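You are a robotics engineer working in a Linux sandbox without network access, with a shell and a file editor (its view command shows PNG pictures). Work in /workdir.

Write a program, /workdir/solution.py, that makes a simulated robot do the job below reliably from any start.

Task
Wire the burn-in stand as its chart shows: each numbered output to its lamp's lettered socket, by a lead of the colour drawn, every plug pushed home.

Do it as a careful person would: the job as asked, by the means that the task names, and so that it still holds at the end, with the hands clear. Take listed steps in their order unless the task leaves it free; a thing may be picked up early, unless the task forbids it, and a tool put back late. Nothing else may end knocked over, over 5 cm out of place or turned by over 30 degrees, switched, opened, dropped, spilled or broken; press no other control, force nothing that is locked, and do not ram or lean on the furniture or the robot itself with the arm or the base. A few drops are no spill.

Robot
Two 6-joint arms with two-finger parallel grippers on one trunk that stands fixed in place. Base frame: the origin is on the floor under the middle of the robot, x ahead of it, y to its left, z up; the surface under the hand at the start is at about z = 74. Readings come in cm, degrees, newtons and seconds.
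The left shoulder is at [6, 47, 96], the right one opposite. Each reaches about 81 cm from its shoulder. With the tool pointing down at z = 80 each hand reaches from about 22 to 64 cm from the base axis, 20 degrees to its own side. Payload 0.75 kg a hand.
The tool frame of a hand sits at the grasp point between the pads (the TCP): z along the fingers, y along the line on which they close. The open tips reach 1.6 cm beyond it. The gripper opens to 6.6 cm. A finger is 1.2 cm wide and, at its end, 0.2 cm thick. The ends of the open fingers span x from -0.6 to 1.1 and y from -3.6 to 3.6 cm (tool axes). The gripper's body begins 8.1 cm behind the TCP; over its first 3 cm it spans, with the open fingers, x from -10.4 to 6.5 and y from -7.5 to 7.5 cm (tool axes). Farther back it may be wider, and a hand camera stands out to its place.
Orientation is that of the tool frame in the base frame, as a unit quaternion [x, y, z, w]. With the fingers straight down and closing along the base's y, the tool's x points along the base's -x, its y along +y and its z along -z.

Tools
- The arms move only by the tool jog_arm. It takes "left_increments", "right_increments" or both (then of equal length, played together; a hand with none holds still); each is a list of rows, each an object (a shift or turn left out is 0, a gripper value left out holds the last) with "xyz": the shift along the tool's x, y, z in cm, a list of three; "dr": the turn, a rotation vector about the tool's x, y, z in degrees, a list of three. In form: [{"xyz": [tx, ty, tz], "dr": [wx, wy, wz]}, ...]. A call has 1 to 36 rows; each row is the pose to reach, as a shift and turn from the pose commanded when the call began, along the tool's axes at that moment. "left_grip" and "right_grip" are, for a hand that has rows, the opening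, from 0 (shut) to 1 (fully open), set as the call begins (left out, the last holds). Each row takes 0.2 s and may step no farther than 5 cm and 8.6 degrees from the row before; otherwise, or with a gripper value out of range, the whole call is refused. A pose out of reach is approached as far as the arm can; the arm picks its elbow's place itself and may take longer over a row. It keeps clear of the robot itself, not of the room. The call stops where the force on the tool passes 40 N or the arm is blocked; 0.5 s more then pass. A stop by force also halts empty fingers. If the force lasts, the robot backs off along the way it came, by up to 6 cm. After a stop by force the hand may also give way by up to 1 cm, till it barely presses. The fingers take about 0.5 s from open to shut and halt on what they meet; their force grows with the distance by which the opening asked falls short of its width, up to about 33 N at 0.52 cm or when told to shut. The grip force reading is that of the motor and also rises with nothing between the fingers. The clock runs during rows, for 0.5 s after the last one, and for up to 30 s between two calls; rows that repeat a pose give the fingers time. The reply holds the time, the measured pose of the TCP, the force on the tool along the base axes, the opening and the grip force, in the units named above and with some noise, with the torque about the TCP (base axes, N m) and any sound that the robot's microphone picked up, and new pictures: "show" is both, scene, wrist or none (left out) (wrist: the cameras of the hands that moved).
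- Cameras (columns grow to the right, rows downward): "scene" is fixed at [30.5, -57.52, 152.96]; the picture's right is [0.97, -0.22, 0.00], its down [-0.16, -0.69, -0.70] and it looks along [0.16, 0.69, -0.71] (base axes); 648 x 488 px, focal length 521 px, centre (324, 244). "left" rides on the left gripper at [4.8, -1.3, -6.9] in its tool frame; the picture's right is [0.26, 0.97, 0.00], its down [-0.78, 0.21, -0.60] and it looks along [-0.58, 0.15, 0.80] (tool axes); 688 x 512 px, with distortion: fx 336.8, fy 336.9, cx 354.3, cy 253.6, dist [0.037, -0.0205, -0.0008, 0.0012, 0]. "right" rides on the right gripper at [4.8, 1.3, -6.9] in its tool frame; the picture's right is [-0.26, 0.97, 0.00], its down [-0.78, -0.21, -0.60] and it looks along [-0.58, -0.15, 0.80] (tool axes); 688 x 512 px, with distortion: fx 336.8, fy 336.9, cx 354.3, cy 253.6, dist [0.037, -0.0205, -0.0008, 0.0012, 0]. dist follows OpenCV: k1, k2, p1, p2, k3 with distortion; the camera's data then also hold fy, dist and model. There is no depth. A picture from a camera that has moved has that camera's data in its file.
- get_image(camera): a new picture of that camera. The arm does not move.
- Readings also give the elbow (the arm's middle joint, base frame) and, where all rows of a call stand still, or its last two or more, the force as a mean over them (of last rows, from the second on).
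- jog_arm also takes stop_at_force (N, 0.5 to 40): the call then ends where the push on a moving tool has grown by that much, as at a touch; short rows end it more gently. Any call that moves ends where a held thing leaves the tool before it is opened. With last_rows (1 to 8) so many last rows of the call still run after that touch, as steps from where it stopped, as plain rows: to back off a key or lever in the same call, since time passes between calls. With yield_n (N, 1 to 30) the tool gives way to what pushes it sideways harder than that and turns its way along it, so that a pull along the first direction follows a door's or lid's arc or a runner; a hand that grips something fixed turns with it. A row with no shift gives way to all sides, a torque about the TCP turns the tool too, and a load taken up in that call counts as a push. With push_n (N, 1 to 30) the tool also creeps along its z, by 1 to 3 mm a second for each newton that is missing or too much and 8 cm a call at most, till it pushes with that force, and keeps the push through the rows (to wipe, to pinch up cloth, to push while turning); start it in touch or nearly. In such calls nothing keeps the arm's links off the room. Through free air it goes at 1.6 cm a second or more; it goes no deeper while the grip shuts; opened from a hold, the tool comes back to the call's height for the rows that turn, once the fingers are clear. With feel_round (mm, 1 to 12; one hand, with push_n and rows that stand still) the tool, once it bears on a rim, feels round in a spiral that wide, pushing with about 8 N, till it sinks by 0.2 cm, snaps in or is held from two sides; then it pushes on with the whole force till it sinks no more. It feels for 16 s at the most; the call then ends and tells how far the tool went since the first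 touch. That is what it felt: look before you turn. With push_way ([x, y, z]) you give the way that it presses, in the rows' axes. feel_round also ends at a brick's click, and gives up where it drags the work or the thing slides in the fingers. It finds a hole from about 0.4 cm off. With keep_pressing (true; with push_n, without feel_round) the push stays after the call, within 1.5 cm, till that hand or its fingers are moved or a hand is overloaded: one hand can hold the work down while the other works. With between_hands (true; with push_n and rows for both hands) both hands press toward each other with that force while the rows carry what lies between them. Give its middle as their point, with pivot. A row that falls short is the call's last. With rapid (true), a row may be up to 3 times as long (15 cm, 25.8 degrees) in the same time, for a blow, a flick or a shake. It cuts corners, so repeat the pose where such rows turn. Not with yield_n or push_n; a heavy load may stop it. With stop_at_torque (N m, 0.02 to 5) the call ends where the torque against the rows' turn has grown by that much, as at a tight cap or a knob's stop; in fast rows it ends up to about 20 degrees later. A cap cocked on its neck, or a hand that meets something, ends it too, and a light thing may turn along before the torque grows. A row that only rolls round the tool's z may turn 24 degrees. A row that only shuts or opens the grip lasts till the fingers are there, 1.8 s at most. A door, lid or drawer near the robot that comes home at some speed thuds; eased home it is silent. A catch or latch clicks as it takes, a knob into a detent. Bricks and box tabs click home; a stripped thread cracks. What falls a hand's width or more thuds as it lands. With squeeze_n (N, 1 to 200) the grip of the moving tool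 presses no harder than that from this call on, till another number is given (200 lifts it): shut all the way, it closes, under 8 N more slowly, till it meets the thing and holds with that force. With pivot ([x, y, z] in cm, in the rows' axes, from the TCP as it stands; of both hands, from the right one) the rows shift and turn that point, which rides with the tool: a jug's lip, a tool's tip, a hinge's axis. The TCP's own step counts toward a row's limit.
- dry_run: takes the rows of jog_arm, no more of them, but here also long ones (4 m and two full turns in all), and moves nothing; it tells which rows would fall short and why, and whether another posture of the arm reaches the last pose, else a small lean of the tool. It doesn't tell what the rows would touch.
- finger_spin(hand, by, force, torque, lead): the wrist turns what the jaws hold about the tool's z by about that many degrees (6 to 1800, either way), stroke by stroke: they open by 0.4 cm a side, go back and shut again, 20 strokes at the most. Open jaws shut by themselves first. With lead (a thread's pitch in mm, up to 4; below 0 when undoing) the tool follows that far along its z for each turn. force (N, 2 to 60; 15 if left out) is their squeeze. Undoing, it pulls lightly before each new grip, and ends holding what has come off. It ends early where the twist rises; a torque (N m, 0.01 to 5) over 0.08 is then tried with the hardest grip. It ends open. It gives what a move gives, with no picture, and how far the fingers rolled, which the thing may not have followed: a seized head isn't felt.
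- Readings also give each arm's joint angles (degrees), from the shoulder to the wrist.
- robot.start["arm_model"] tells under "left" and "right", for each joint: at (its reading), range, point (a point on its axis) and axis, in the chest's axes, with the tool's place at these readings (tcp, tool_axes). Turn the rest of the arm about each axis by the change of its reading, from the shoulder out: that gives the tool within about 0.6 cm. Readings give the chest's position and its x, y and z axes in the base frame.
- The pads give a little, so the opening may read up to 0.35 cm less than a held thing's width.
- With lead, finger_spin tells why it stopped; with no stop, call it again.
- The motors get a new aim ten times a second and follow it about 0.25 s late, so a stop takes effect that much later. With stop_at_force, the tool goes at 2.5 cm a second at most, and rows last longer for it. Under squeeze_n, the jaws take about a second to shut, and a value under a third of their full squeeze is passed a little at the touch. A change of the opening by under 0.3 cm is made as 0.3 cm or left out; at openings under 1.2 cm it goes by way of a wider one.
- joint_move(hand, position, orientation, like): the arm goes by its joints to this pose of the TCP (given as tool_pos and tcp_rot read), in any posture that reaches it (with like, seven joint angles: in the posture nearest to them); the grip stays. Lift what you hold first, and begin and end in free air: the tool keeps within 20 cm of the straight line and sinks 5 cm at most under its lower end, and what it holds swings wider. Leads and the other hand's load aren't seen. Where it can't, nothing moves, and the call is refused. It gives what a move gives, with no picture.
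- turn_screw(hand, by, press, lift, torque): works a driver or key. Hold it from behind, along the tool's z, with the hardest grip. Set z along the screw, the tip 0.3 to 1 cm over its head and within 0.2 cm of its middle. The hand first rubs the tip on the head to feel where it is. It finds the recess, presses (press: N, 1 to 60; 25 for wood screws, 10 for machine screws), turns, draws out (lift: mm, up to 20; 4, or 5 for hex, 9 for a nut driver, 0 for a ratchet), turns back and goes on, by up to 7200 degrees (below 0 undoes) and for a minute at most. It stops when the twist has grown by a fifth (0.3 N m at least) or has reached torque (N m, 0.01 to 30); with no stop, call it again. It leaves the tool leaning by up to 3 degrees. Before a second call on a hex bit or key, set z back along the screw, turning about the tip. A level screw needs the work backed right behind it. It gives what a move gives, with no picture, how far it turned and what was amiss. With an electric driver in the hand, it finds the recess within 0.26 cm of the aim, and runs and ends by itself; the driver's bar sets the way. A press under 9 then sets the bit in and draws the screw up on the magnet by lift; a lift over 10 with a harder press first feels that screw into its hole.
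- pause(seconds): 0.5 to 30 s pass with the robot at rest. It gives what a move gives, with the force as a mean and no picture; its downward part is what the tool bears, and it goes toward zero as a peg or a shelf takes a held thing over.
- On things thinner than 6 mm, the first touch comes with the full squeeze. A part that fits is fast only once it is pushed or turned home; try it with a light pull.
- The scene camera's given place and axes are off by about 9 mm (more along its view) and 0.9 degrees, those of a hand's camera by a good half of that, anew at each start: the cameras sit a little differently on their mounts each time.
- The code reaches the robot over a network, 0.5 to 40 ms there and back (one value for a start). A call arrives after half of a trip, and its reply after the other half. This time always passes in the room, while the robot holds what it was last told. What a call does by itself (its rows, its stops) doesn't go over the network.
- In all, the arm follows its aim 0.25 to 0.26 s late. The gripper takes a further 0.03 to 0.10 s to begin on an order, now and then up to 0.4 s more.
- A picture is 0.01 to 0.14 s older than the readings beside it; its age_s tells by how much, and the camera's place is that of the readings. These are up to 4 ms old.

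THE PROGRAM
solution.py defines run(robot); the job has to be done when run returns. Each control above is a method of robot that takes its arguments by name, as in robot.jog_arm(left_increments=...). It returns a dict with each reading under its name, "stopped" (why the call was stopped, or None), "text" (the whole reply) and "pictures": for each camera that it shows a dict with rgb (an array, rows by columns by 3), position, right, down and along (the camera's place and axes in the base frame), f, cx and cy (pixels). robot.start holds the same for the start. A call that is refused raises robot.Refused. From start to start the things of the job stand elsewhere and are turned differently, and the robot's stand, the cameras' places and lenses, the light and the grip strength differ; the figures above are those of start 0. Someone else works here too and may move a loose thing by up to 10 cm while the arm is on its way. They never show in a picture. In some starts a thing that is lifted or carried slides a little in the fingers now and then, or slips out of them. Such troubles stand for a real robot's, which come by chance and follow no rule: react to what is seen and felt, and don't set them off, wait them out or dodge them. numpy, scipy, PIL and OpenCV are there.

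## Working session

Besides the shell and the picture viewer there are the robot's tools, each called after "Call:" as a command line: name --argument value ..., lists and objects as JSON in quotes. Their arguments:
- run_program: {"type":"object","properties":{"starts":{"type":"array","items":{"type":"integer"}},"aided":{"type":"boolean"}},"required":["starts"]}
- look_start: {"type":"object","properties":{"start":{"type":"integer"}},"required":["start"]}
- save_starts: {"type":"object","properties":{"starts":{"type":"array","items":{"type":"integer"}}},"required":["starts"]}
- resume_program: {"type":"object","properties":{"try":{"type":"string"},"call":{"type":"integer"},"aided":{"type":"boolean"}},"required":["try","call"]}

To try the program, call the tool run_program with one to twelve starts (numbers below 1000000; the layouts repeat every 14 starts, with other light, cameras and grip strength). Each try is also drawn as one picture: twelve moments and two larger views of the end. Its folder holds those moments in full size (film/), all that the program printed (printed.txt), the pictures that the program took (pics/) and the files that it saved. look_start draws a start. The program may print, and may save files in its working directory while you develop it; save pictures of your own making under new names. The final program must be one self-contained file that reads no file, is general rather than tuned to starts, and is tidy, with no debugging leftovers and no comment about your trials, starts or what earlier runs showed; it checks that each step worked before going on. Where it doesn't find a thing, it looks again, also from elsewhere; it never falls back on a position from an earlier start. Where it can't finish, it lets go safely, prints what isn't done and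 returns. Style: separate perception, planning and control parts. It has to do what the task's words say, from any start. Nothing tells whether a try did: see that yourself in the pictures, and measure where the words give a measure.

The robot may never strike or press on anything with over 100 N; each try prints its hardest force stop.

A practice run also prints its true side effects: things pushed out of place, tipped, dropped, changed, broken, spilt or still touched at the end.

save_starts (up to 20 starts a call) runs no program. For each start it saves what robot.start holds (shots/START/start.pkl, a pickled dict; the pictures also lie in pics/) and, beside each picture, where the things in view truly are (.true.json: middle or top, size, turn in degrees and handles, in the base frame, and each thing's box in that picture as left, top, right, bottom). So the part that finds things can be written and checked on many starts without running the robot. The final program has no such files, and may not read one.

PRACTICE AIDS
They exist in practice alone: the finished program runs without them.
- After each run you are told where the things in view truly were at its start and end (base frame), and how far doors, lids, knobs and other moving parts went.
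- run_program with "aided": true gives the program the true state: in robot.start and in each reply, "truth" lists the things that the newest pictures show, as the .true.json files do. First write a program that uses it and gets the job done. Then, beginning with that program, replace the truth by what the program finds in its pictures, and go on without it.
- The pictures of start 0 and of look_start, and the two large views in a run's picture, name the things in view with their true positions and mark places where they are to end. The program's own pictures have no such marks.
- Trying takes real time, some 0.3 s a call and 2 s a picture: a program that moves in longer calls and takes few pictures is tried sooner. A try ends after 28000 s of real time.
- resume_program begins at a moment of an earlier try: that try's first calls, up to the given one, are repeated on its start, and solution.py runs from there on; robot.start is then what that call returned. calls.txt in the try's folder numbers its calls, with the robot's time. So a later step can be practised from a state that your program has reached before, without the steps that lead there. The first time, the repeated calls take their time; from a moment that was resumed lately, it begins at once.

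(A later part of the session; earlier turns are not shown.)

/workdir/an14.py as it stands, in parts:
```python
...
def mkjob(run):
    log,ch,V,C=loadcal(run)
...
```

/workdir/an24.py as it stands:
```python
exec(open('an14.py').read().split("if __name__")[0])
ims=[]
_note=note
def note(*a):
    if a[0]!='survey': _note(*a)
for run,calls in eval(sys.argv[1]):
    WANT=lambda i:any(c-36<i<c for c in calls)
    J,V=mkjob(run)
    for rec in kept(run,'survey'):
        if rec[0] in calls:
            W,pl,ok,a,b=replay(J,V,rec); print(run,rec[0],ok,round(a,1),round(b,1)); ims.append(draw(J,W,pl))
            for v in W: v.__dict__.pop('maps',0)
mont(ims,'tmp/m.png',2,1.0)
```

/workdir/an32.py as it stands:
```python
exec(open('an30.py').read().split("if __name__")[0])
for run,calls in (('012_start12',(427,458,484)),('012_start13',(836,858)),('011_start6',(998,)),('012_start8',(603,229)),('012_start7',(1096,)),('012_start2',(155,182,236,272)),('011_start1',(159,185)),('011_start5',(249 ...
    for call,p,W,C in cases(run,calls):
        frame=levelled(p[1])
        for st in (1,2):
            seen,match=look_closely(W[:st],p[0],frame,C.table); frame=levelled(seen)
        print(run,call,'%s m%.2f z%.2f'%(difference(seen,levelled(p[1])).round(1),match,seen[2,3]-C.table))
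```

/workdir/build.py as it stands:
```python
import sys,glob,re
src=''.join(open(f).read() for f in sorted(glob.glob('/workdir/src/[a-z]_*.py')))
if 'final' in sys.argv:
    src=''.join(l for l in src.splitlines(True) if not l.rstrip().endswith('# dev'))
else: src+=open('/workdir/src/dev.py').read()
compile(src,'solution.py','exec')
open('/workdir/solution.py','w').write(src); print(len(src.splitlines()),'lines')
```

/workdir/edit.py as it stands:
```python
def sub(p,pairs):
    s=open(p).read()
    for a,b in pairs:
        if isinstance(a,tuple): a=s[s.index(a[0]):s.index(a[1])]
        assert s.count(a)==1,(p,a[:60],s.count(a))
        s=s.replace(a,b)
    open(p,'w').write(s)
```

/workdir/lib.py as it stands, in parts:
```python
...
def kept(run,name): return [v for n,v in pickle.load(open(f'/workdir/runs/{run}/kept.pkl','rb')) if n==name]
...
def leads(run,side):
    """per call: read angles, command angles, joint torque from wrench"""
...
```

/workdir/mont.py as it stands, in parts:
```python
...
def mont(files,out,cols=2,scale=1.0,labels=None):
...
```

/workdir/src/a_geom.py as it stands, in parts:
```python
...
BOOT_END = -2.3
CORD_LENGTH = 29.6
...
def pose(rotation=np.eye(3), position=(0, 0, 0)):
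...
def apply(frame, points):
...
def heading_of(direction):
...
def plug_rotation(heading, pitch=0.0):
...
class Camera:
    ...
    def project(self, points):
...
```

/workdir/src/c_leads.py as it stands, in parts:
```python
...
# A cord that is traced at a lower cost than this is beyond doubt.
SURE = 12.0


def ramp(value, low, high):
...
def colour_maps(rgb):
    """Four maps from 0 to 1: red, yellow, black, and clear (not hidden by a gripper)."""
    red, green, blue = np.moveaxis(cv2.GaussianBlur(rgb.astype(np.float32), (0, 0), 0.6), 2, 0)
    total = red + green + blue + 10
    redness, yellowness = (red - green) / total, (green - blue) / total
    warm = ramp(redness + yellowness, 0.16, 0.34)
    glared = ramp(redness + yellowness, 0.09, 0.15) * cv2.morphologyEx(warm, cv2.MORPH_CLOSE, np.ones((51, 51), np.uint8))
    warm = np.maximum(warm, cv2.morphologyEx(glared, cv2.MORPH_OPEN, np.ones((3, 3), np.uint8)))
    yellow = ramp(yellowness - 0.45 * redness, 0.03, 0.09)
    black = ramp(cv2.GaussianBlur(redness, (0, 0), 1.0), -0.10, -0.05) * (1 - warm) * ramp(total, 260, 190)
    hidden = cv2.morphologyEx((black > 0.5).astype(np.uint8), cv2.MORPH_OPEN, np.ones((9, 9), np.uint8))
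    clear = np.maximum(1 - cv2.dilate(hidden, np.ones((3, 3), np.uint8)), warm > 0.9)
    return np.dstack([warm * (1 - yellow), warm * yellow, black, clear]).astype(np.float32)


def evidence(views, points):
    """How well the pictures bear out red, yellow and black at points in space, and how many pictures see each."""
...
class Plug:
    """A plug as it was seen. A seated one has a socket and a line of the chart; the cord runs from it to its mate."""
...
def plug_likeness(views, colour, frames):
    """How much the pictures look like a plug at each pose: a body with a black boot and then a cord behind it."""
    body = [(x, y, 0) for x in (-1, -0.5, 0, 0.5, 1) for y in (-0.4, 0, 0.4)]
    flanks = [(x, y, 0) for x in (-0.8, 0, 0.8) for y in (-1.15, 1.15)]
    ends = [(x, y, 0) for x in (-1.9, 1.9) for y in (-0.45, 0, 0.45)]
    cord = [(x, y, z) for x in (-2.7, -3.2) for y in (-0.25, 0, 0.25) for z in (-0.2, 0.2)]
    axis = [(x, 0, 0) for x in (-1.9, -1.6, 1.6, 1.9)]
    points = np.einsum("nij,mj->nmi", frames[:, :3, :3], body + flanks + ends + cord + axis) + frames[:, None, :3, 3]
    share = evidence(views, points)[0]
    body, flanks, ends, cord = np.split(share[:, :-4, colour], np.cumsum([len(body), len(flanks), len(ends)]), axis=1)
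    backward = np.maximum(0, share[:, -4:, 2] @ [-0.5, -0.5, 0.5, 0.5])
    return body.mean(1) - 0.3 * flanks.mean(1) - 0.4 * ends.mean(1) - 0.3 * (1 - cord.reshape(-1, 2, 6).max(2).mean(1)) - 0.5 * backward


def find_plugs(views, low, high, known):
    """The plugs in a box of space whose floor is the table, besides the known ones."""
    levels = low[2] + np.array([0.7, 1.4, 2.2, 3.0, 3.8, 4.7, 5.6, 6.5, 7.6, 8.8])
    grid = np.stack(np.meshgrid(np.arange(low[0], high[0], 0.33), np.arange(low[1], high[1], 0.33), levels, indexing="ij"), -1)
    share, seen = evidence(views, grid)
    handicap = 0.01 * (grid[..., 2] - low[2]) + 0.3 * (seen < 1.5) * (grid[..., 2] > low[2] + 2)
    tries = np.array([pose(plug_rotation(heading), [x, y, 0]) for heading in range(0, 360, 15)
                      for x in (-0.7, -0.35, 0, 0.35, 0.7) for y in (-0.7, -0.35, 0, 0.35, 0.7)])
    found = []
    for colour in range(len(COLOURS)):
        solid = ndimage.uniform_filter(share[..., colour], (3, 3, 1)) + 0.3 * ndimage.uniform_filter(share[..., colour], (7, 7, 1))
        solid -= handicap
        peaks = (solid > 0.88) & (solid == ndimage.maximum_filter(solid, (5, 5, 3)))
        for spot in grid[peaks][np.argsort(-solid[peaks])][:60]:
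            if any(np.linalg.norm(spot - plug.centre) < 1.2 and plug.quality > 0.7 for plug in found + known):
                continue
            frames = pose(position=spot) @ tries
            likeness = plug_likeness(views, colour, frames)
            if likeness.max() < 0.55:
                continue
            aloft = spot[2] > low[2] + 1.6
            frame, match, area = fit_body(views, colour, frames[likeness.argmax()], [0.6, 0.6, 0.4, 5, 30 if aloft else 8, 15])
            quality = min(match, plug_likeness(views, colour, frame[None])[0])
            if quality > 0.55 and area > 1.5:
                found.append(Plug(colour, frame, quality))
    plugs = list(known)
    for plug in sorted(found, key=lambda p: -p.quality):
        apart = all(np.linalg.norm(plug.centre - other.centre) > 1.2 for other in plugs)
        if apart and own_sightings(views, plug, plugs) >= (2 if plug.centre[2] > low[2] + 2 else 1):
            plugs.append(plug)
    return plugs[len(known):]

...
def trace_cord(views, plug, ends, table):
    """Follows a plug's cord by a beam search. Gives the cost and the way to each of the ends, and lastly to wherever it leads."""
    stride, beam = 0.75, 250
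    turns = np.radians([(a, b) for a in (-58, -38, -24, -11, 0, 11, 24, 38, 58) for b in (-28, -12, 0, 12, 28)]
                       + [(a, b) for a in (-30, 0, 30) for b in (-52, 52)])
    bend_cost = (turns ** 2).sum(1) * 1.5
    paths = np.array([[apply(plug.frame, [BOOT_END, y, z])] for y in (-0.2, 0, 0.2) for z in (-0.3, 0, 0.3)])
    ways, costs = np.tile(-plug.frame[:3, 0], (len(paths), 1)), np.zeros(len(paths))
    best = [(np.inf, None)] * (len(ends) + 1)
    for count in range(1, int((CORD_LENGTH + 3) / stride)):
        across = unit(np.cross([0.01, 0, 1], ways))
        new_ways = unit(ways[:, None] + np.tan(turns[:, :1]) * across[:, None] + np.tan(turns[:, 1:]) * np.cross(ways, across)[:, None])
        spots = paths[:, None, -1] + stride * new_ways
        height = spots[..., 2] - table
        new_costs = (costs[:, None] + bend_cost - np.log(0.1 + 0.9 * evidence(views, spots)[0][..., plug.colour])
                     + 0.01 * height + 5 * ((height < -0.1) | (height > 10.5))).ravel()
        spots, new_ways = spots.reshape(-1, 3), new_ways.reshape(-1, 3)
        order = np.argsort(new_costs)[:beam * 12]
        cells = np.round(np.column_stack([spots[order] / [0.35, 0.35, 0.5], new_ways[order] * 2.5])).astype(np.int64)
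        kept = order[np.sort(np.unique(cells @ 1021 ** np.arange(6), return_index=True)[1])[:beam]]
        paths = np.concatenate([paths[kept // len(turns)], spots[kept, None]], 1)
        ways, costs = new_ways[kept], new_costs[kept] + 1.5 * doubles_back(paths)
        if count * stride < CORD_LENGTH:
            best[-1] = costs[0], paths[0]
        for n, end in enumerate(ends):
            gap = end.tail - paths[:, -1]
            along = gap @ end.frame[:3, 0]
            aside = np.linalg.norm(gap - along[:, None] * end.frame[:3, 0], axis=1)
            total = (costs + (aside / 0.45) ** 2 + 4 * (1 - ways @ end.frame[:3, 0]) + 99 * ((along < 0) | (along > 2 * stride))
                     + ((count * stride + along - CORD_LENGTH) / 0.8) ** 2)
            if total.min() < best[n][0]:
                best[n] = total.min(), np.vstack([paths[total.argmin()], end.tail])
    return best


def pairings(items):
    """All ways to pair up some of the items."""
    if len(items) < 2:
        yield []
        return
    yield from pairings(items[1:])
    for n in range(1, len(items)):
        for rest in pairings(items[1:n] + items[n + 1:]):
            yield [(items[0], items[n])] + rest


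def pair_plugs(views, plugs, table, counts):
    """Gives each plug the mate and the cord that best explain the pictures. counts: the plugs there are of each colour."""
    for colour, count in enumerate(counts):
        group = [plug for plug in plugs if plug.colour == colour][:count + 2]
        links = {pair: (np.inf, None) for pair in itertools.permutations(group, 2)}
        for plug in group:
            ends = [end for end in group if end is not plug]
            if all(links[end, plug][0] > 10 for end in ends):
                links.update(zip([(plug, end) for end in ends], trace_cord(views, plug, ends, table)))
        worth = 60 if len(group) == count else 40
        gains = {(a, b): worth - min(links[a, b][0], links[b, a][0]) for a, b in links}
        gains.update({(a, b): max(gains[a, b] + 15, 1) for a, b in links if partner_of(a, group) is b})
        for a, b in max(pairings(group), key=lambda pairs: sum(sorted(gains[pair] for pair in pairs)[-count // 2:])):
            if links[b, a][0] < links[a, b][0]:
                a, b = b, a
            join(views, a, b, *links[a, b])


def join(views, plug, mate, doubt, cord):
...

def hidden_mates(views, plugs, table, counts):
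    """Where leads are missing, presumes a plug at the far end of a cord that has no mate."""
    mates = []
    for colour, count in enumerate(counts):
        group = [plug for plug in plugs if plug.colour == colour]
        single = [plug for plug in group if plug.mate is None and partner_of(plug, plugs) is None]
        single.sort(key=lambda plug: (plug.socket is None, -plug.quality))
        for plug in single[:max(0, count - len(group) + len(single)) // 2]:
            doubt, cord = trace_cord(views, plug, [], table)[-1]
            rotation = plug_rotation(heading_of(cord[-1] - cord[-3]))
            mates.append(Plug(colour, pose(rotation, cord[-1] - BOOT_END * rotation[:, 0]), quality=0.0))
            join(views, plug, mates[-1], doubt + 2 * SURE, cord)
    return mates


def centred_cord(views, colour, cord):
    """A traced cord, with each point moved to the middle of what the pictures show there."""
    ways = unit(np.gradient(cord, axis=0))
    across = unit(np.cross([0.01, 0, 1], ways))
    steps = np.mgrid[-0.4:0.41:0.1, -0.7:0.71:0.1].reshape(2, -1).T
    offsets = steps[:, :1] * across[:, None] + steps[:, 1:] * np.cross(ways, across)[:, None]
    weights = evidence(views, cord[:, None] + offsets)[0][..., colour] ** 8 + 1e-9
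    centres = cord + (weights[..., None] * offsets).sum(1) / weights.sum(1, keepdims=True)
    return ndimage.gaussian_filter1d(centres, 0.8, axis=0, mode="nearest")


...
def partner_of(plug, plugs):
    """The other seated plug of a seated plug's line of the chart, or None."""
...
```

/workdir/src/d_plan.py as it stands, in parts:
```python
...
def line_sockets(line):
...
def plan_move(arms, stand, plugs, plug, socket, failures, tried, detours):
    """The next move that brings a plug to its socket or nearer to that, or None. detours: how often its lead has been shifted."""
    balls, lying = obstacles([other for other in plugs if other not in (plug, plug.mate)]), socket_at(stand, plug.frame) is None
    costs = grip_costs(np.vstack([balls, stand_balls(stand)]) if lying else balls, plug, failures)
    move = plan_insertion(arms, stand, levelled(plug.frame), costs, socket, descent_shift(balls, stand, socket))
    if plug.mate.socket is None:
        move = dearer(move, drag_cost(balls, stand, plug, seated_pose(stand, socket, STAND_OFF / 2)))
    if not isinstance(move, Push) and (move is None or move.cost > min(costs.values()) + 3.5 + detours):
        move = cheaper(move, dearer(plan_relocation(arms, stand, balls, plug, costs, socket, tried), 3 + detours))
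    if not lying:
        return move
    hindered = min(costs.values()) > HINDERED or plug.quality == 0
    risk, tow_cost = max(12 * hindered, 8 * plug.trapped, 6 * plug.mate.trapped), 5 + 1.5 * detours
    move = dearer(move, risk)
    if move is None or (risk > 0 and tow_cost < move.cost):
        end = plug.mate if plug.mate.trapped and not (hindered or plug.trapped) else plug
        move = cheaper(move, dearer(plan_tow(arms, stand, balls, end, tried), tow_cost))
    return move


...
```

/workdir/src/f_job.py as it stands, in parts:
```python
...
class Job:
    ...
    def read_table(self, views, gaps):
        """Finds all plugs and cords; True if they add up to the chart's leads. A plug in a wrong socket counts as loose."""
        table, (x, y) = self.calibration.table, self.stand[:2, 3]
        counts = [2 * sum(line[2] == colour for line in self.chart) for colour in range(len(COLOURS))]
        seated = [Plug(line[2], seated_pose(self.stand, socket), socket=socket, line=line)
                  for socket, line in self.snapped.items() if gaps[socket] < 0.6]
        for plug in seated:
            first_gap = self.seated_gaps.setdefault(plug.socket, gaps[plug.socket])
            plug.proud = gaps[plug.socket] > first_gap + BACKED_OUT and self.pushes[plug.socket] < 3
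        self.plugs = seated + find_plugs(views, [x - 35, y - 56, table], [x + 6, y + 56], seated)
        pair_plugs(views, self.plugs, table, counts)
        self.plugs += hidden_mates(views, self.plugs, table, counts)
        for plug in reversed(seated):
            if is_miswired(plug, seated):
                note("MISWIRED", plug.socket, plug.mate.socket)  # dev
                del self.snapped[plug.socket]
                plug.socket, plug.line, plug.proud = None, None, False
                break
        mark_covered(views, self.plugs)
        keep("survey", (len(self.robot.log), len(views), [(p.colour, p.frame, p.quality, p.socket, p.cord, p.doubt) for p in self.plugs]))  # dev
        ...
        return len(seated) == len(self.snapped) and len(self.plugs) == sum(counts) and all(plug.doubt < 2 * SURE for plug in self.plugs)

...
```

View /workdir/tmp/m.png

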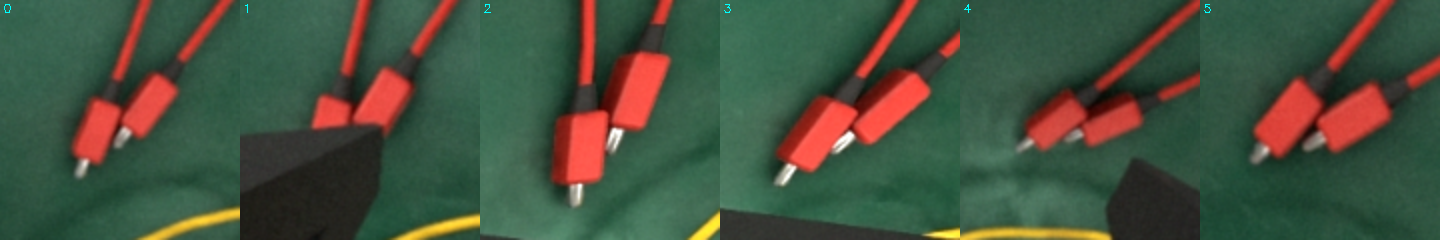

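```bash
cd /workdir && cat > an34.py <<'EOF'
exec(open('an14.py').read().split("if __name__")[0])
run,call=sys.argv[1],int(sys.argv[2]); spot=np.array(eval(sys.argv[3]))
WANT=lambda i:call-36<i<call
J,V=mkjob(run); rec=[r for r in kept(run,'survey') if r[0]==call][-1]; W=[v for v in V if v.call<call][-rec[1]:]
ims=[]
for v in W:
    c=v.project(np.r_[spot,74.6])
    if not np.isnan(c).any() and -20<c[0]<708 and -20<c[1]<532:
        im=np.clip(v.rgb[...,::-1]*1.4,0,255).astype(np.uint8).copy(); cv2.circle(im,c.astype(int),30,(255,255,255),1); ims.append(im[::-1,::-1])
mont(ims[:4],'tmp/m.png',4,0.55); print(len(ims))
EOF
python3 an34.py 012_start12 879 "(17,18)"
```

```text
2
```

View /workdir/tmp/m.png

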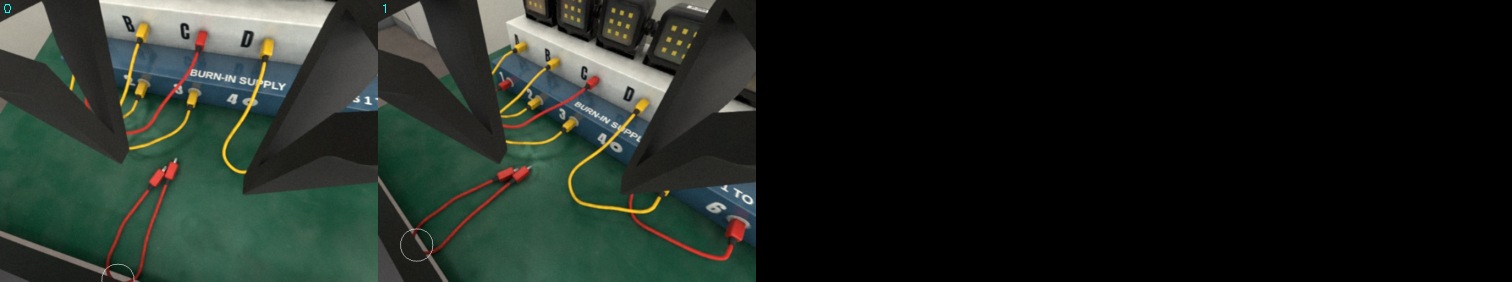

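```bash
cd /workdir && python3 - <<'EOF'
from edit import sub
sub('src/c_leads.py',[
('SURE = 12.0\n','SURE = 12.0\nSTRIDE = 0.75\n'),
('''Gives the cost and the way to each of the ends, and lastly to wherever it leads."""
    stride, beam = 0.75, 250
''','''Gives the cost and the way to each of the ends, and of the best stub of each length."""
    beam = 250
'''),
('best = [(np.inf, None)] * (len(ends) + 1)','best, stubs = [(np.inf, None)] * len(ends), []'),
('int((CORD_LENGTH + 3) / stride)','int((CORD_LENGTH + 3) / STRIDE)'),
('+ stride * new_ways','+ STRIDE * new_ways'),
('''        if count * stride < CORD_LENGTH:
            best[-1] = costs[0], paths[0]
''','''        if count * STRIDE < CORD_LENGTH:
            stubs.append((costs.min(), paths[costs.argmin()]))
'''),
('(along > 2 * stride)','(along > 2 * STRIDE)'),('((count * stride + along','((count * STRIDE + along'),
('''end.tail])
    return best
''','''end.tail])
    return best, stubs


def bridged(stubs, other_stubs):
    """The cost and the way of a cord that is traced from both ends, with a stretch out of sight between them."""
    best = np.inf, None
    for (cost, first), (other_cost, second) in itertools.product(stubs, other_stubs):
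        rest = CORD_LENGTH - STRIDE * (len(first) + len(second) - 2)
        total = cost + other_cost + 2 * SURE + 1.5 * rest
        if total < best[0] and np.linalg.norm(first[-1] - second[-1]) < rest:
            best = total, np.vstack([first, np.linspace(first[-1], second[-1], int(rest / STRIDE) + 1)[1:-1], second[::-1]])
    return best
'''),
('''        links = {pair: (np.inf, None) for pair in itertools.permutations(group, 2)}
''','''        links, stubs = {pair: (np.inf, None) for pair in itertools.permutations(group, 2)}, {}
'''),
('''                links.update(zip([(plug, end) for end in ends], trace_cord(views, plug, ends, table)))
        worth = 60 if len(group) == count else 40
''','''                traces, stubs[plug] = trace_cord(views, plug, ends, table)
                links.update(zip([(plug, end) for end in ends], traces))
        for a, b in itertools.combinations(stubs, 2):
            links[a, b] = min(links[a, b], bridged(stubs[a], stubs[b]), key=lambda link: link[0])
        worth = 70 if len(group) == count else 45
'''),
('doubt, cord = trace_cord(views, plug, [], table)[-1]','doubt, cord = trace_cord(views, plug, [], table)[1][-1]'),
])
EOF
cat > an35.py <<'EOF'
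# regression: the survey's result now against that of the run
exec(open('an14.py').read().split("if __name__")[0])
def note(*a): pass
rng=np.random.default_rng(int(sys.argv[2]))
for run in sorted(glob.glob(f'runs/{sys.argv[1]}_*'))[int(sys.argv[2])::2]:
    run=run.split('/')[-1]; R=kept(run,'survey')
    hard=[r for r in R if r[1]>14]; R=[hard[i] for i in rng.permutation(len(hard))[:3]]+[R[i] for i in rng.permutation(len(R))[:1]]
    WANT=lambda i:any(r[0]-36<i<r[0] for r in R)
    J,V=mkjob(run)
    for call,n,plugs in R:
        W=[v for v in V if v.call<call][-n:]
        J.snapped={p[3]:next(l for l in J.chart if p[3] in line_sockets(l)) for p in plugs if p[3]}; k=len(J.snapped)
        ok=J.read_table(W,{k:0.0 for k in J.snapped})
        f=lambda P:' '.join(f"{'ry'[c]}{F[1,3]:.0f}{'s'*(s is not None)}{'V'*int(q==0)}?{d:.0f}" for c,F,q,s,d in sorted(P,key=lambda p:-p[1][1,3]) if d>SURE)
        old=[(p[0],p[1],p[2],p[3],p[5]) for p in plugs]; new=[(p.colour,p.frame,p.quality,p.socket,p.doubt) for p in J.plugs]
        print(run[9:],call,n,len(old),len(new),'MISW'*(k!=len(J.snapped)),'|',f(old),'|',f(new),flush=True)
        for v in W: v.__dict__.pop('maps',0)
EOF
(OMP_NUM_THREADS=1 python3 an35.py 012 0 > tmp/r0.txt 2>&1 & OMP_NUM_THREADS=1 python3 an35.py 012 1 > tmp/r1.txt 2>&1; wait); cat tmp/r0.txt tmp/r1.txt
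```

```text
10 827 28 16 17  |  | r4?inf
10 704 14 16 17  |  | r4?inf
12 950 28 16 16  | r17?60 r15?60 | r17?31 r15?31
12 920 28 16 16  | r17?inf r15?inf | r17?31 r15?31
12 827 28 16 16  | r17?inf r15?inf | r17?31 r15?31
12 694 28 16 16  | r17?inf r15?inf | r17?31 r15?31
2 643 28 16 16  |  | 
2 99 28 17 18  | y25?inf | y25?inf y25?inf
2 1011 28 16 16  |  | 
2 679 14 16 16  |  | 
4 707 28 16 16  | r44V?27 r43?27 | r45V?27 r43?27
4 53 28 16 16  |  | 
4 319 14 16 16  |  | 
8 748 28 17 18  | y-39?inf | r-16?inf y-39?inf
8 1063 28 16 17  | y-37s?145 y-46s?145 | r-16?inf y-37s?20 y-46s?20
8 946 28 16 17  |  | r-16?inf
8 983 14 16 16  | y-29?15 y-46s?15 | y-29?30 y-46s?30
11 740 28 17 17  | r-23?inf | r-23?inf
11 550 28 17 17  | r-23?inf | r-23?inf
11 643 28 17 17  | r-23?inf | r-23?inf
11 269 14 16 16  |  | 
13 280 14 16 16  |  | 
3 1139 28 16 16  | r2s?33 r-7s?33 | r2s?23 r-7s?23
3 557 28 16 17  | r2s?49 r-7s?49 | y30?inf r2s?27 r-7s?27
3 757 28 16 16  | r2s?145 r-7s?145 | r2s?26 r-7s?26
3 411 28 17 18  | r28?inf r2s?inf r-7s?inf | y30?inf r23?inf r2s?33 r-7s?33
7 583 28 16 16  | r22V?29 r20?29 | r22V?28 r20?28
7 990 28 16 16  | y-10?28 y-11V?28 | y-10V?27 y-11?27
7 1041 28 16 16  | y-10?28 y-11V?28 | y-10V?27 y-11?27
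7 80 14 16 16  |  | 
9 529 28 16 16  | r-1?inf r-5?inf | r-1?35 r-5?35
9 425 28 16 16  | r-1?inf r-5?inf | r-1?34 r-5?34
9 322 28 16 16  | y9?116 y4?116 r-1?inf r-5?inf | y9?31 y4?31 r-1?34 r-5?34
9 660 14 16 16  | r-1?inf r-5?inf | r-1?34 r-5?34
```

```bash
cd /workdir && cat > an36.py <<'EOF'
exec(open('an14.py').read().split("if __name__")[0])
def note(*a): pass
ims=[]
for run,call in eval(sys.argv[1]):
    WANT=lambda i:call-36<i<call
    J,V=mkjob(run); rec=[r for r in kept(run,'survey') if r[0]==call][-1]; W=[v for v in V if v.call<call][-rec[1]:]
    J.snapped={p[3]:next(l for l in J.chart if p[3] in line_sockets(l)) for p in rec[2] if p[3]}
    J.read_table(W,{k:0.0 for k in J.snapped})
    for p in J.plugs:
        if p.mate is None:
            print(run,p.colour,p.centre,round(p.heading),round(p.quality,2)); k=0
            for v in sorted(W,key=lambda v:np.linalg.norm(v.pose[:3,3]-p.centre)):
                c=v.project(p.centre)
                if not np.isnan(c).any() and 50<c[0]<638 and 50<c[1]<462 and k<2:
                    x,y=c.astype(int); sl=np.s_[y-50:y+50,x-50:x+50]; m=v.maps; k+=1
                    ims.append(cv2.resize(np.hstack([np.clip(v.rgb[sl][...,::-1]*1.4,0,255),np.dstack([1-m[...,3],m[...,1],m[...,0]])[sl]*255]).astype(np.uint8),None,fx=1.6,fy=1.6))
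mont(ims,'tmp/m.png',4,1.0)
EOF
python3 an36.py "(('012_start10',704),('012_start8',946),('012_start3',411),('012_start11',550))"
```

```text
012_start10 0 [42.18  3.83 75.73] 45 0.56
012_start8 0 [ 43.68 -15.78  75.42] 38 0.65
012_start3 1 [42.28 30.37 77.13] 154 0.58
012_start3 0 [30.87 22.64 74.74] 168 0.56
012_start11 0 [ 41.74 -22.61  76.36] -79 0.59
```

View /workdir/tmp/m.png

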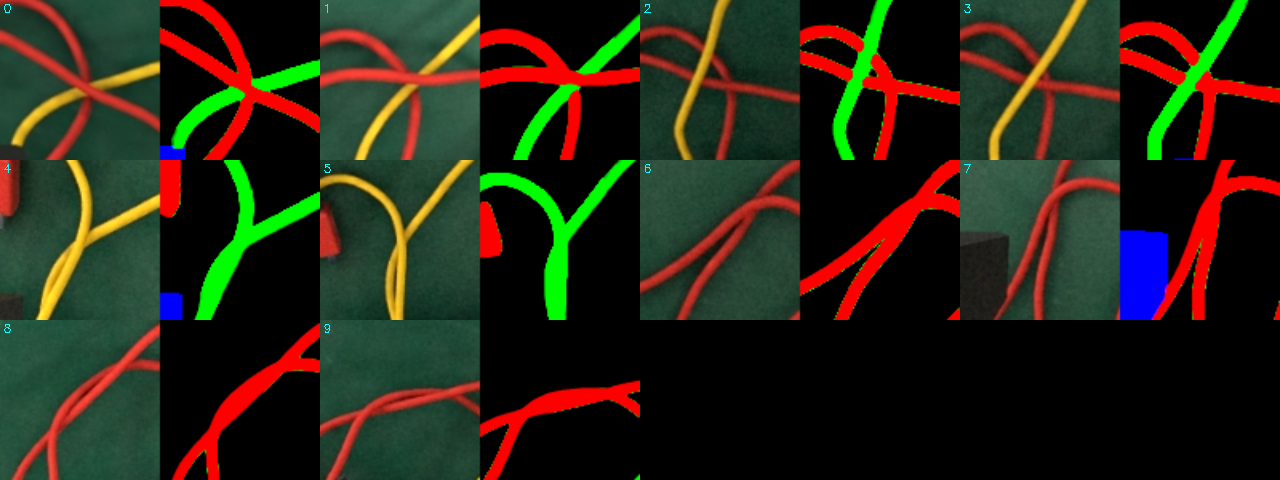

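```bash
cd /workdir && python3 - <<'EOF'
from edit import sub
sub('src/c_leads.py',[
('''    glared = ramp(redness + yellowness, 0.09, 0.15) * cv2.morphologyEx(warm, cv2.MORPH_CLOSE, np.ones((51, 51), np.uint8))
    warm = np.maximum(warm, cv2.morphologyEx(glared, cv2.MORPH_OPEN, np.ones((3, 3), np.uint8)))
''','''    glared = ramp(redness + yellowness, 0.09, 0.15) * (warm < 1) * cv2.morphologyEx(warm, cv2.MORPH_CLOSE, np.ones((51, 51), np.uint8))
    warm = np.maximum(warm, cv2.morphologyEx(glared, cv2.MORPH_OPEN, np.ones((6, 6), np.uint8), anchor=(2, 2)))
''')])
sub('src/c_leads.py',[('np.ones((6, 6), np.uint8), anchor=(2, 2))','np.ones((5, 5), np.uint8))')])
EOF
cat > an37.py <<'EOF'
# blackness of the boots of real and of unpaired plugs
exec(open('an14.py').read().split("if __name__")[0])
rng=np.random.default_rng(1); out=[]
for run in sorted(glob.glob(f'runs/01[12]_*')):
    run=run.split('/')[-1]; R=kept(run,'survey'); R=[R[0]]+[r for r in R if any(p[4] is None and p[3] is None for p in r[2])][:1]+[R[i] for i in rng.permutation(len(R))[:2]]
    WANT=lambda i:any(r[0]-36<i<r[0] for r in R)
    J,V=mkjob(run); b=[]
    for call,n,plugs in R:
        W=[v for v in V if v.call<call][-n:]
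        for c,F,q,s,cord,d in plugs:
            if s is None and q>0:
                k=evidence(W,apply(F,[[-1.9,0,0],[-1.6,0,0]]))[0][:,2].mean()
                if cord is None: print('   unpaired',run,call,'q%.2f boot %.2f'%(q,k))
                else: b.append((k,q))
        for v in W: v.__dict__.pop('maps',0)
    b=np.array(b); print(run,len(b),np.percentile(b[:,0],[0,10,50]),'q',np.percentile(b[:,1],[0,10,50]),'new',np.sort(b[:,1]-0.25*np.clip(1-b[:,0]/0.6,0,1))[:2])
EOF
python3 an37.py; python3 an32.py | head -8
```

```text
011_start0 44 [0.86 0.97 0.98] q [0.85 0.9  0.92] new [0.85 0.85]
011_start1 24 [0.84 0.97 0.98] q [0.8  0.84 0.92] new [0.8  0.84]
   unpaired 011_start2 103 q0.59 boot 0.54
   unpaired 011_start2 1119 q0.71 boot 0.89
   unpaired 011_start2 241 q0.77 boot 0.97
011_start2 42 [0.55 0.94 0.98] q [0.72 0.79 0.92] new [0.71 0.72]
   unpaired 011_start3 673 q0.56 boot 0.13
011_start3 41 [0.59 0.87 0.98] q [0.68 0.85 0.91] new [0.68 0.69]
012_start12 427 [-0.2 -0.1 -0.3 15.2 -3.8  2.8] m0.80 z0.55
012_start12 458 [ 0.1 -0.  -0.3  1.9  6.5  0.9] m0.94 z0.81
012_start12 484 [ 0.1 -0.1 -0.3  0.4  5.9  0.9] m0.94 z0.80
012_start13 836 [ 0.1  0.2 -0.3  8.6 -3.3 -0.2] m0.86 z0.55
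012_start13 858 [ 0.   0.1 -0.2  5.9 -3.4  1.4] m0.88 z0.55
011_start6 998 [ 0.   0.1 -0.3  9.2 -6.3  1.7] m0.84 z0.55
012_start8 229 [-0.  -0.  -0.1  4.  -4.7  1.3] m0.92 z0.55
012_start8 603 [ 0.   0.4  0.2 17.1 -9.8  3.2] m0.80 z0.55Traceback (most recent call last):
  File "/workdir/an37.py", line 5, in <module>
    run=run.split('/')[-1]; R=kept(run,'survey'); R=[R[0]]+[r for r in R if any(p[4] is None and p[3] is None for p in r[2])][:1]+[R[i] for i in rng.permutation(len(R))[:2]]
                                                     ~^^^
IndexError: list index out of range
```

```bash
cd /workdir && sed -i "s/runs\/01\[12\]_\*/runs\/012_*/" an37.py && python3 an37.py; tail -3 runs/011_start4/notes.txt; cat runs/011_start4/printed.txt | tail -3
```

```text
012_start10 33 [0.92 0.95 0.98] q [0.88 0.92 0.94] new [0.88 0.89]
   unpaired 012_start11 535 q0.60 boot 0.52
012_start11 30 [0.85 0.97 0.98] q [0.79 0.89 0.93] new [0.79 0.84]
   unpaired 012_start12 694 q0.89 boot 0.99
   unpaired 012_start12 694 q0.84 boot 0.38
   unpaired 012_start12 1222 q0.90 boot 0.99
   unpaired 012_start12 1222 q0.83 boot 0.37
012_start12 27 [0.85 0.97 0.98] q [0.83 0.9  0.93] new [0.83 0.89]
012_start13 38 [0.95 0.98 0.98] q [0.84 0.89 0.91] new [0.84 0.88]
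   unpaired 012_start2 84 q0.56 boot 0.43
   unpaired 012_start2 996 q0.57 boot 0.74
012_start2 47 [0.78 0.95 0.98] q [0.76 0.82 0.91] new [0.76 0.76]
   unpaired 012_start3 396 q0.63 boot 0.03
012_start3 38 [0.77 0.94 0.98] q [0.73 0.86 0.92] new [0.73 0.79]
012_start4 38 [0.84 0.97 0.98] q [0.88 0.9  0.92] new [0.88 0.88]
012_start7 33 [0.59 0.98 0.99] q [0.56 0.88 0.92] new [0.55 0.6 ]
   unpaired 012_start8 304 q0.65 boot 0.38
012_start8 28 [0.77 0.95 0.98] q [0.75 0.88 0.92] new [0.75 0.83]
   unpaired 012_start9 38 q0.92 boot 0.97
   unpaired 012_start9 38 q0.88 boot 0.97
   unpaired 012_start9 38 q0.92 boot 0.97
   unpaired 012_start9 38 q0.88 boot 0.97
   unpaired 012_start9 758 q0.90 boot 0.97
   unpaired 012_start9 758 q0.87 boot 0.97
   unpaired 012_start9 623 q0.93 boot 0.99
   unpaired 012_start9 623 q0.92 boot 0.99
012_start9 34 [0.92 0.97 0.98] q [0.86 0.88 0.91] new [0.86 0.86]
calibrated [9, 6, 3, 3, 7, 8, 5, 3, 7, 4, 0, 0, 0, 0, 5, 0, 4, 0] [0, 1, 2, 3, 4, 5, 6, 7] [48.86  5.18 77.12 -1.41] 1.0638667712452405
chart None
  -- t 85.8 38 cpu 4.488048827
    counts = [2 * sum(line[2] == colour for line in self.chart) for colour in range(len(COLOURS))]
                                                    ^^^^^^^^^^
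TypeError: 'NoneType' object is not iterable
```

```bash
cd /workdir && python3 - <<'EOF'
from edit import sub
sub('src/c_leads.py',[
(('    backward = np.maximum','def find_plugs'),'''    boot, pin = share[:, -4:, 2].reshape(-1, 2, 2).mean(2).T
    return (body.mean(1) - 0.3 * flanks.mean(1) - 0.4 * ends.mean(1) - 0.3 * (1 - cord.reshape(-1, 2, 6).max(2).mean(1))
            - 0.25 * (1 - boot) - 0.3 * np.maximum(0, pin - boot))


''')])
EOF
(OMP_NUM_THREADS=1 python3 an35.py 012 0 > tmp/r0.txt 2>&1 & OMP_NUM_THREADS=1 python3 an35.py 012 1 > tmp/r1.txt 2>&1; wait); cat tmp/r0.txt tmp/r1.txt | awk '$4!=$5 || /inf *$/ || /MISW/'; python3 build.py
```

```text
2 99 28 17 16  | y25?inf | 
8 748 28 17 16  | y-39?inf | 
11 740 28 17 16  | r-23?inf | 
11 550 28 17 16  | r-23?inf | 
11 643 28 17 16  | r-23?inf | 
3 411 28 17 16  | r28?inf r2s?inf r-7s?inf | r2s?34 r-7s?34
7 583 28 16 14  | r22V?29 r20?29 | 
1955 lines
```

```bash
cd /workdir && python3 short.py 012_start7 500 900 | cut -c1-150; python3 an33.py 012_start7 583 "(42,21)"
```

```text
542 L02 r(42,40,0.2) h-14 TOW 35,41>29,41 h-15 l l-10 r0 gcord c5.0 | 28 10 of 10 r44 r40 r23TV?28 r20?28 y-6T y-10
583 L02 r(36,40,0.3) h-8 REL 43,14 h0 l l-0 r0 g0 c4.1 | 28 10 of 10 r44 r40 r22TV?29 r20?29 y-6T y-10
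625 L43 y(44,-6,0.3) h-21 TOW 37,-3>32,-11 h-21 r l8 r0 gcord c5.0 | 28 10 of 10 r37Tc r23TV?28 r20?28 r14 y-6T y-10
666 L02 r(40,37,0.2) h72 TOW 33,25>29,19 h40 l l8 r0 gcord c6.5 | 28 10 of 10 r37Tc r23TV?28 r20?28 r14 y-10?27 y-11V?27
708 L35 r(43,14,0.2) h4 REL 34,-5 h0 l l28 r0 g0 c3.0 | 28 10 of 10 r29c r23TV?28 r20?28 r14 y-10?28 y-11V?28
750 L02 r(42,22,0.0) h23 TOW 38,21>38,13 h21 l l8 r0 gcord c8.4 | 28 10 of 10 r22T r21c r20 r-5 y-10?28 y-11V?28
791 L02 r(41,13,0.2) h-19 (1, 2) l l28 r0 g0 c0.0 | 28 10 of 10 r21c r21 r13 r-5 y-10?27 y-11V?27
847 L35 r(35,21,0.4) h90 (0, 3) l l28 r0 g0 c0.0 | 28 11 of 11 r22 r21 r-5 y-10V?28 y-11?28
899 L35 r(35,-5,0.6) h-40 (1, 5) r l28 r0 g0 c0.0 | 28 12 of 12 r22 r-5 y-10?28 y-11V?28
S 1172 14 16 of 16
0 [41.94 20.28 75.54] -75 like [0.7] -> [42.07 20.36 75.41] -65 0.93 35.3 [0.49]
[]
{((41.6, 21.0, 75.3), 3.0), ((41.6, 22.9, 74.9), 63.0)}
[40.89 23.26 74.65] [-0.12] (np.float64(0.6894357522596585), np.float64(22.92637310024373))
[41.56 21.8  74.65] [-0.05] (np.float64(0.7924061115768745), np.float64(29.981451543197284))
```

View /workdir/tmp/m.png

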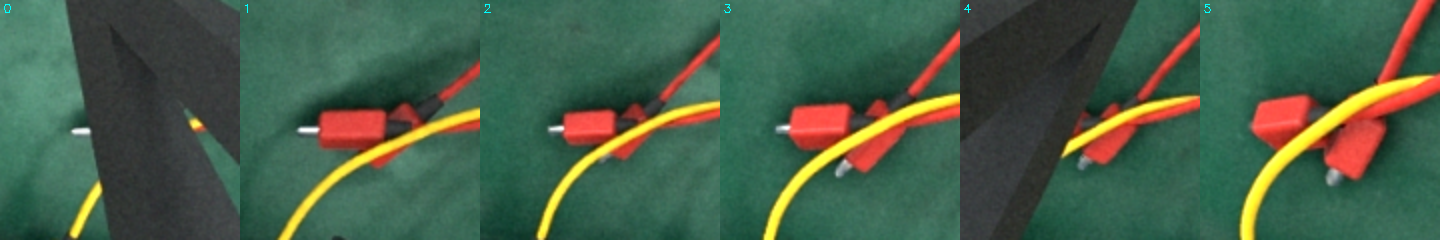

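```bash
cd /workdir && python3 - <<'EOF'
from edit import sub
sub('src/c_leads.py',[
('STRIDE = 0.75\n','STRIDE = 0.75\n# What looks less like a plug than this is only taken for one where a lead is missing.\nFAINT = 0.55\n'),
('''            if likeness.max() < 0.55:''','''            if likeness.max() < 0.45:'''),
('''            if quality > 0.55 and area''','''            if quality > 0.35 and area'''),
(('def hidden_mates','def centred_cord'),'''def hidden_plugs(views, plugs, faint, table, counts):
    """Where leads are missing, presumes a plug at the far end of a cord that has no mate, or of a faint plug's cord."""
    added = []
    for colour, count in enumerate(counts):
        group = [plug for plug in plugs if plug.colour == colour]
        single = [plug for plug in group if plug.mate is None and partner_of(plug, plugs) is None]
        missing = max(0, count - len(group) + len(single)) // 2
        for plug in (single + [plug for plug in faint if plug.colour == colour])[:missing]:
            doubt, cord = trace_cord(views, plug, [], table)[1][-1]
            rotation = plug_rotation(heading_of(cord[-1] - cord[-3]))
            mate = Plug(colour, pose(rotation, cord[-1] - BOOT_END * rotation[:, 0]), quality=0.0)
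            join(views, plug, mate, doubt + 2 * SURE, cord)
            added += [mate] if plug in single else [plug, mate]
    return added


'''),
('''    """The plugs in a box of space whose floor is the table, besides the known ones."""''','''    """The plugs in a box of space whose floor is the table, besides the known ones; the clearest first."""'''),
])
sub('src/f_job.py',[
('''        self.plugs = seated + find_plugs(views, [x - 35, y - 56, table], [x + 6, y + 56], seated)
''','''        found = find_plugs(views, [x - 35, y - 56, table], [x + 6, y + 56], seated)
        self.plugs = seated + [plug for plug in found if plug.quality > FAINT]
'''),
('hidden_mates(views, self.plugs, table, counts)','hidden_plugs(views, self.plugs, [plug for plug in found if plug.quality <= FAINT], table, counts)')])
sub('src/d_plan.py',[('plug.quality == 0','plug.quality <= FAINT')])
EOF
python3 -u an24.py "(('012_start7',(583,990)),('012_start9',(965,38)),('012_start12',(879,)),('012_start4',(707,)))" 2>&1 | grep -v "  tow"| cut -c1-170
```

```text
 option (0, 2, 0) [35.75 39.71 74.88] -8 (1, 2) cost 1.0 ('Transfer', None, np.float64(4.1))
 option (4, 3, 1) [43.71 -5.69 74.92] -21 (1, 3) cost 1.9 ('Tow', None, np.float64(5.0))
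012_start7 583 False 19.0 1.2
 option (0, 2, 0) [47.82 22.03 75.28] -26 (0, 0) cost -10 ('Transfer', (0, 0), np.float64(16.8))
012_start7 990 False 16.2 0.2
 option (1, 0, 1) [34.27 24.8  74.79] -24 (0, 1) cost 0.0 ('Transfer', (0, 1), np.float64(0.6))
012_start9 38 False 15.1 0.1
 option (5, 4, 0) [33.75 -5.32 74.78] -3 (0, 5) cost 7.2 ('Tow', None, np.float64(5.1))
 option (5, 4, 0) [34.   -0.72 74.69] -3 (1, 4) cost 10.1 ('Tow', None, np.float64(5.1))
012_start9 965 False 17.2 2.2
 option (3, 5, 0) [32.56 15.05 74.87] -10 (1, 5) cost 7.9 ('Tow', None, np.float64(5.2))
012_start12 879 False 15.2 1.1
 option (0, 2, 0) [37.17 43.49 74.92] -9 (1, 2) cost 7.0 ('Tow', None, np.float64(5.2))
012_start4 707 False 20.9 1.0
```

View /workdir/tmp/m.png

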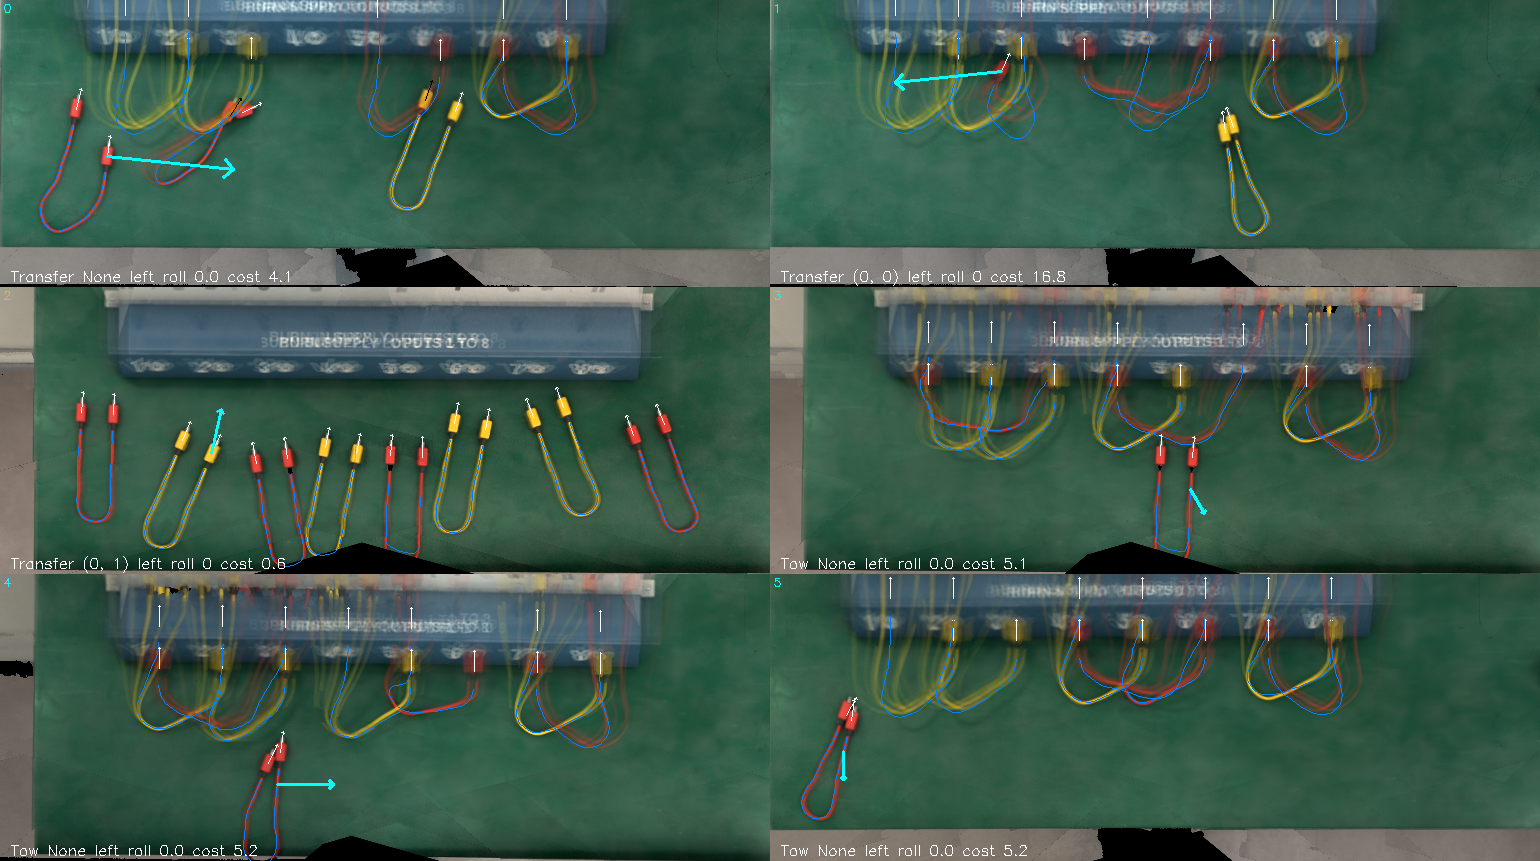

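```bash
cd /workdir && python3 build.py && rm -rf old/src_012b && cp -r src old/src_013
```

```text
1959 lines
```

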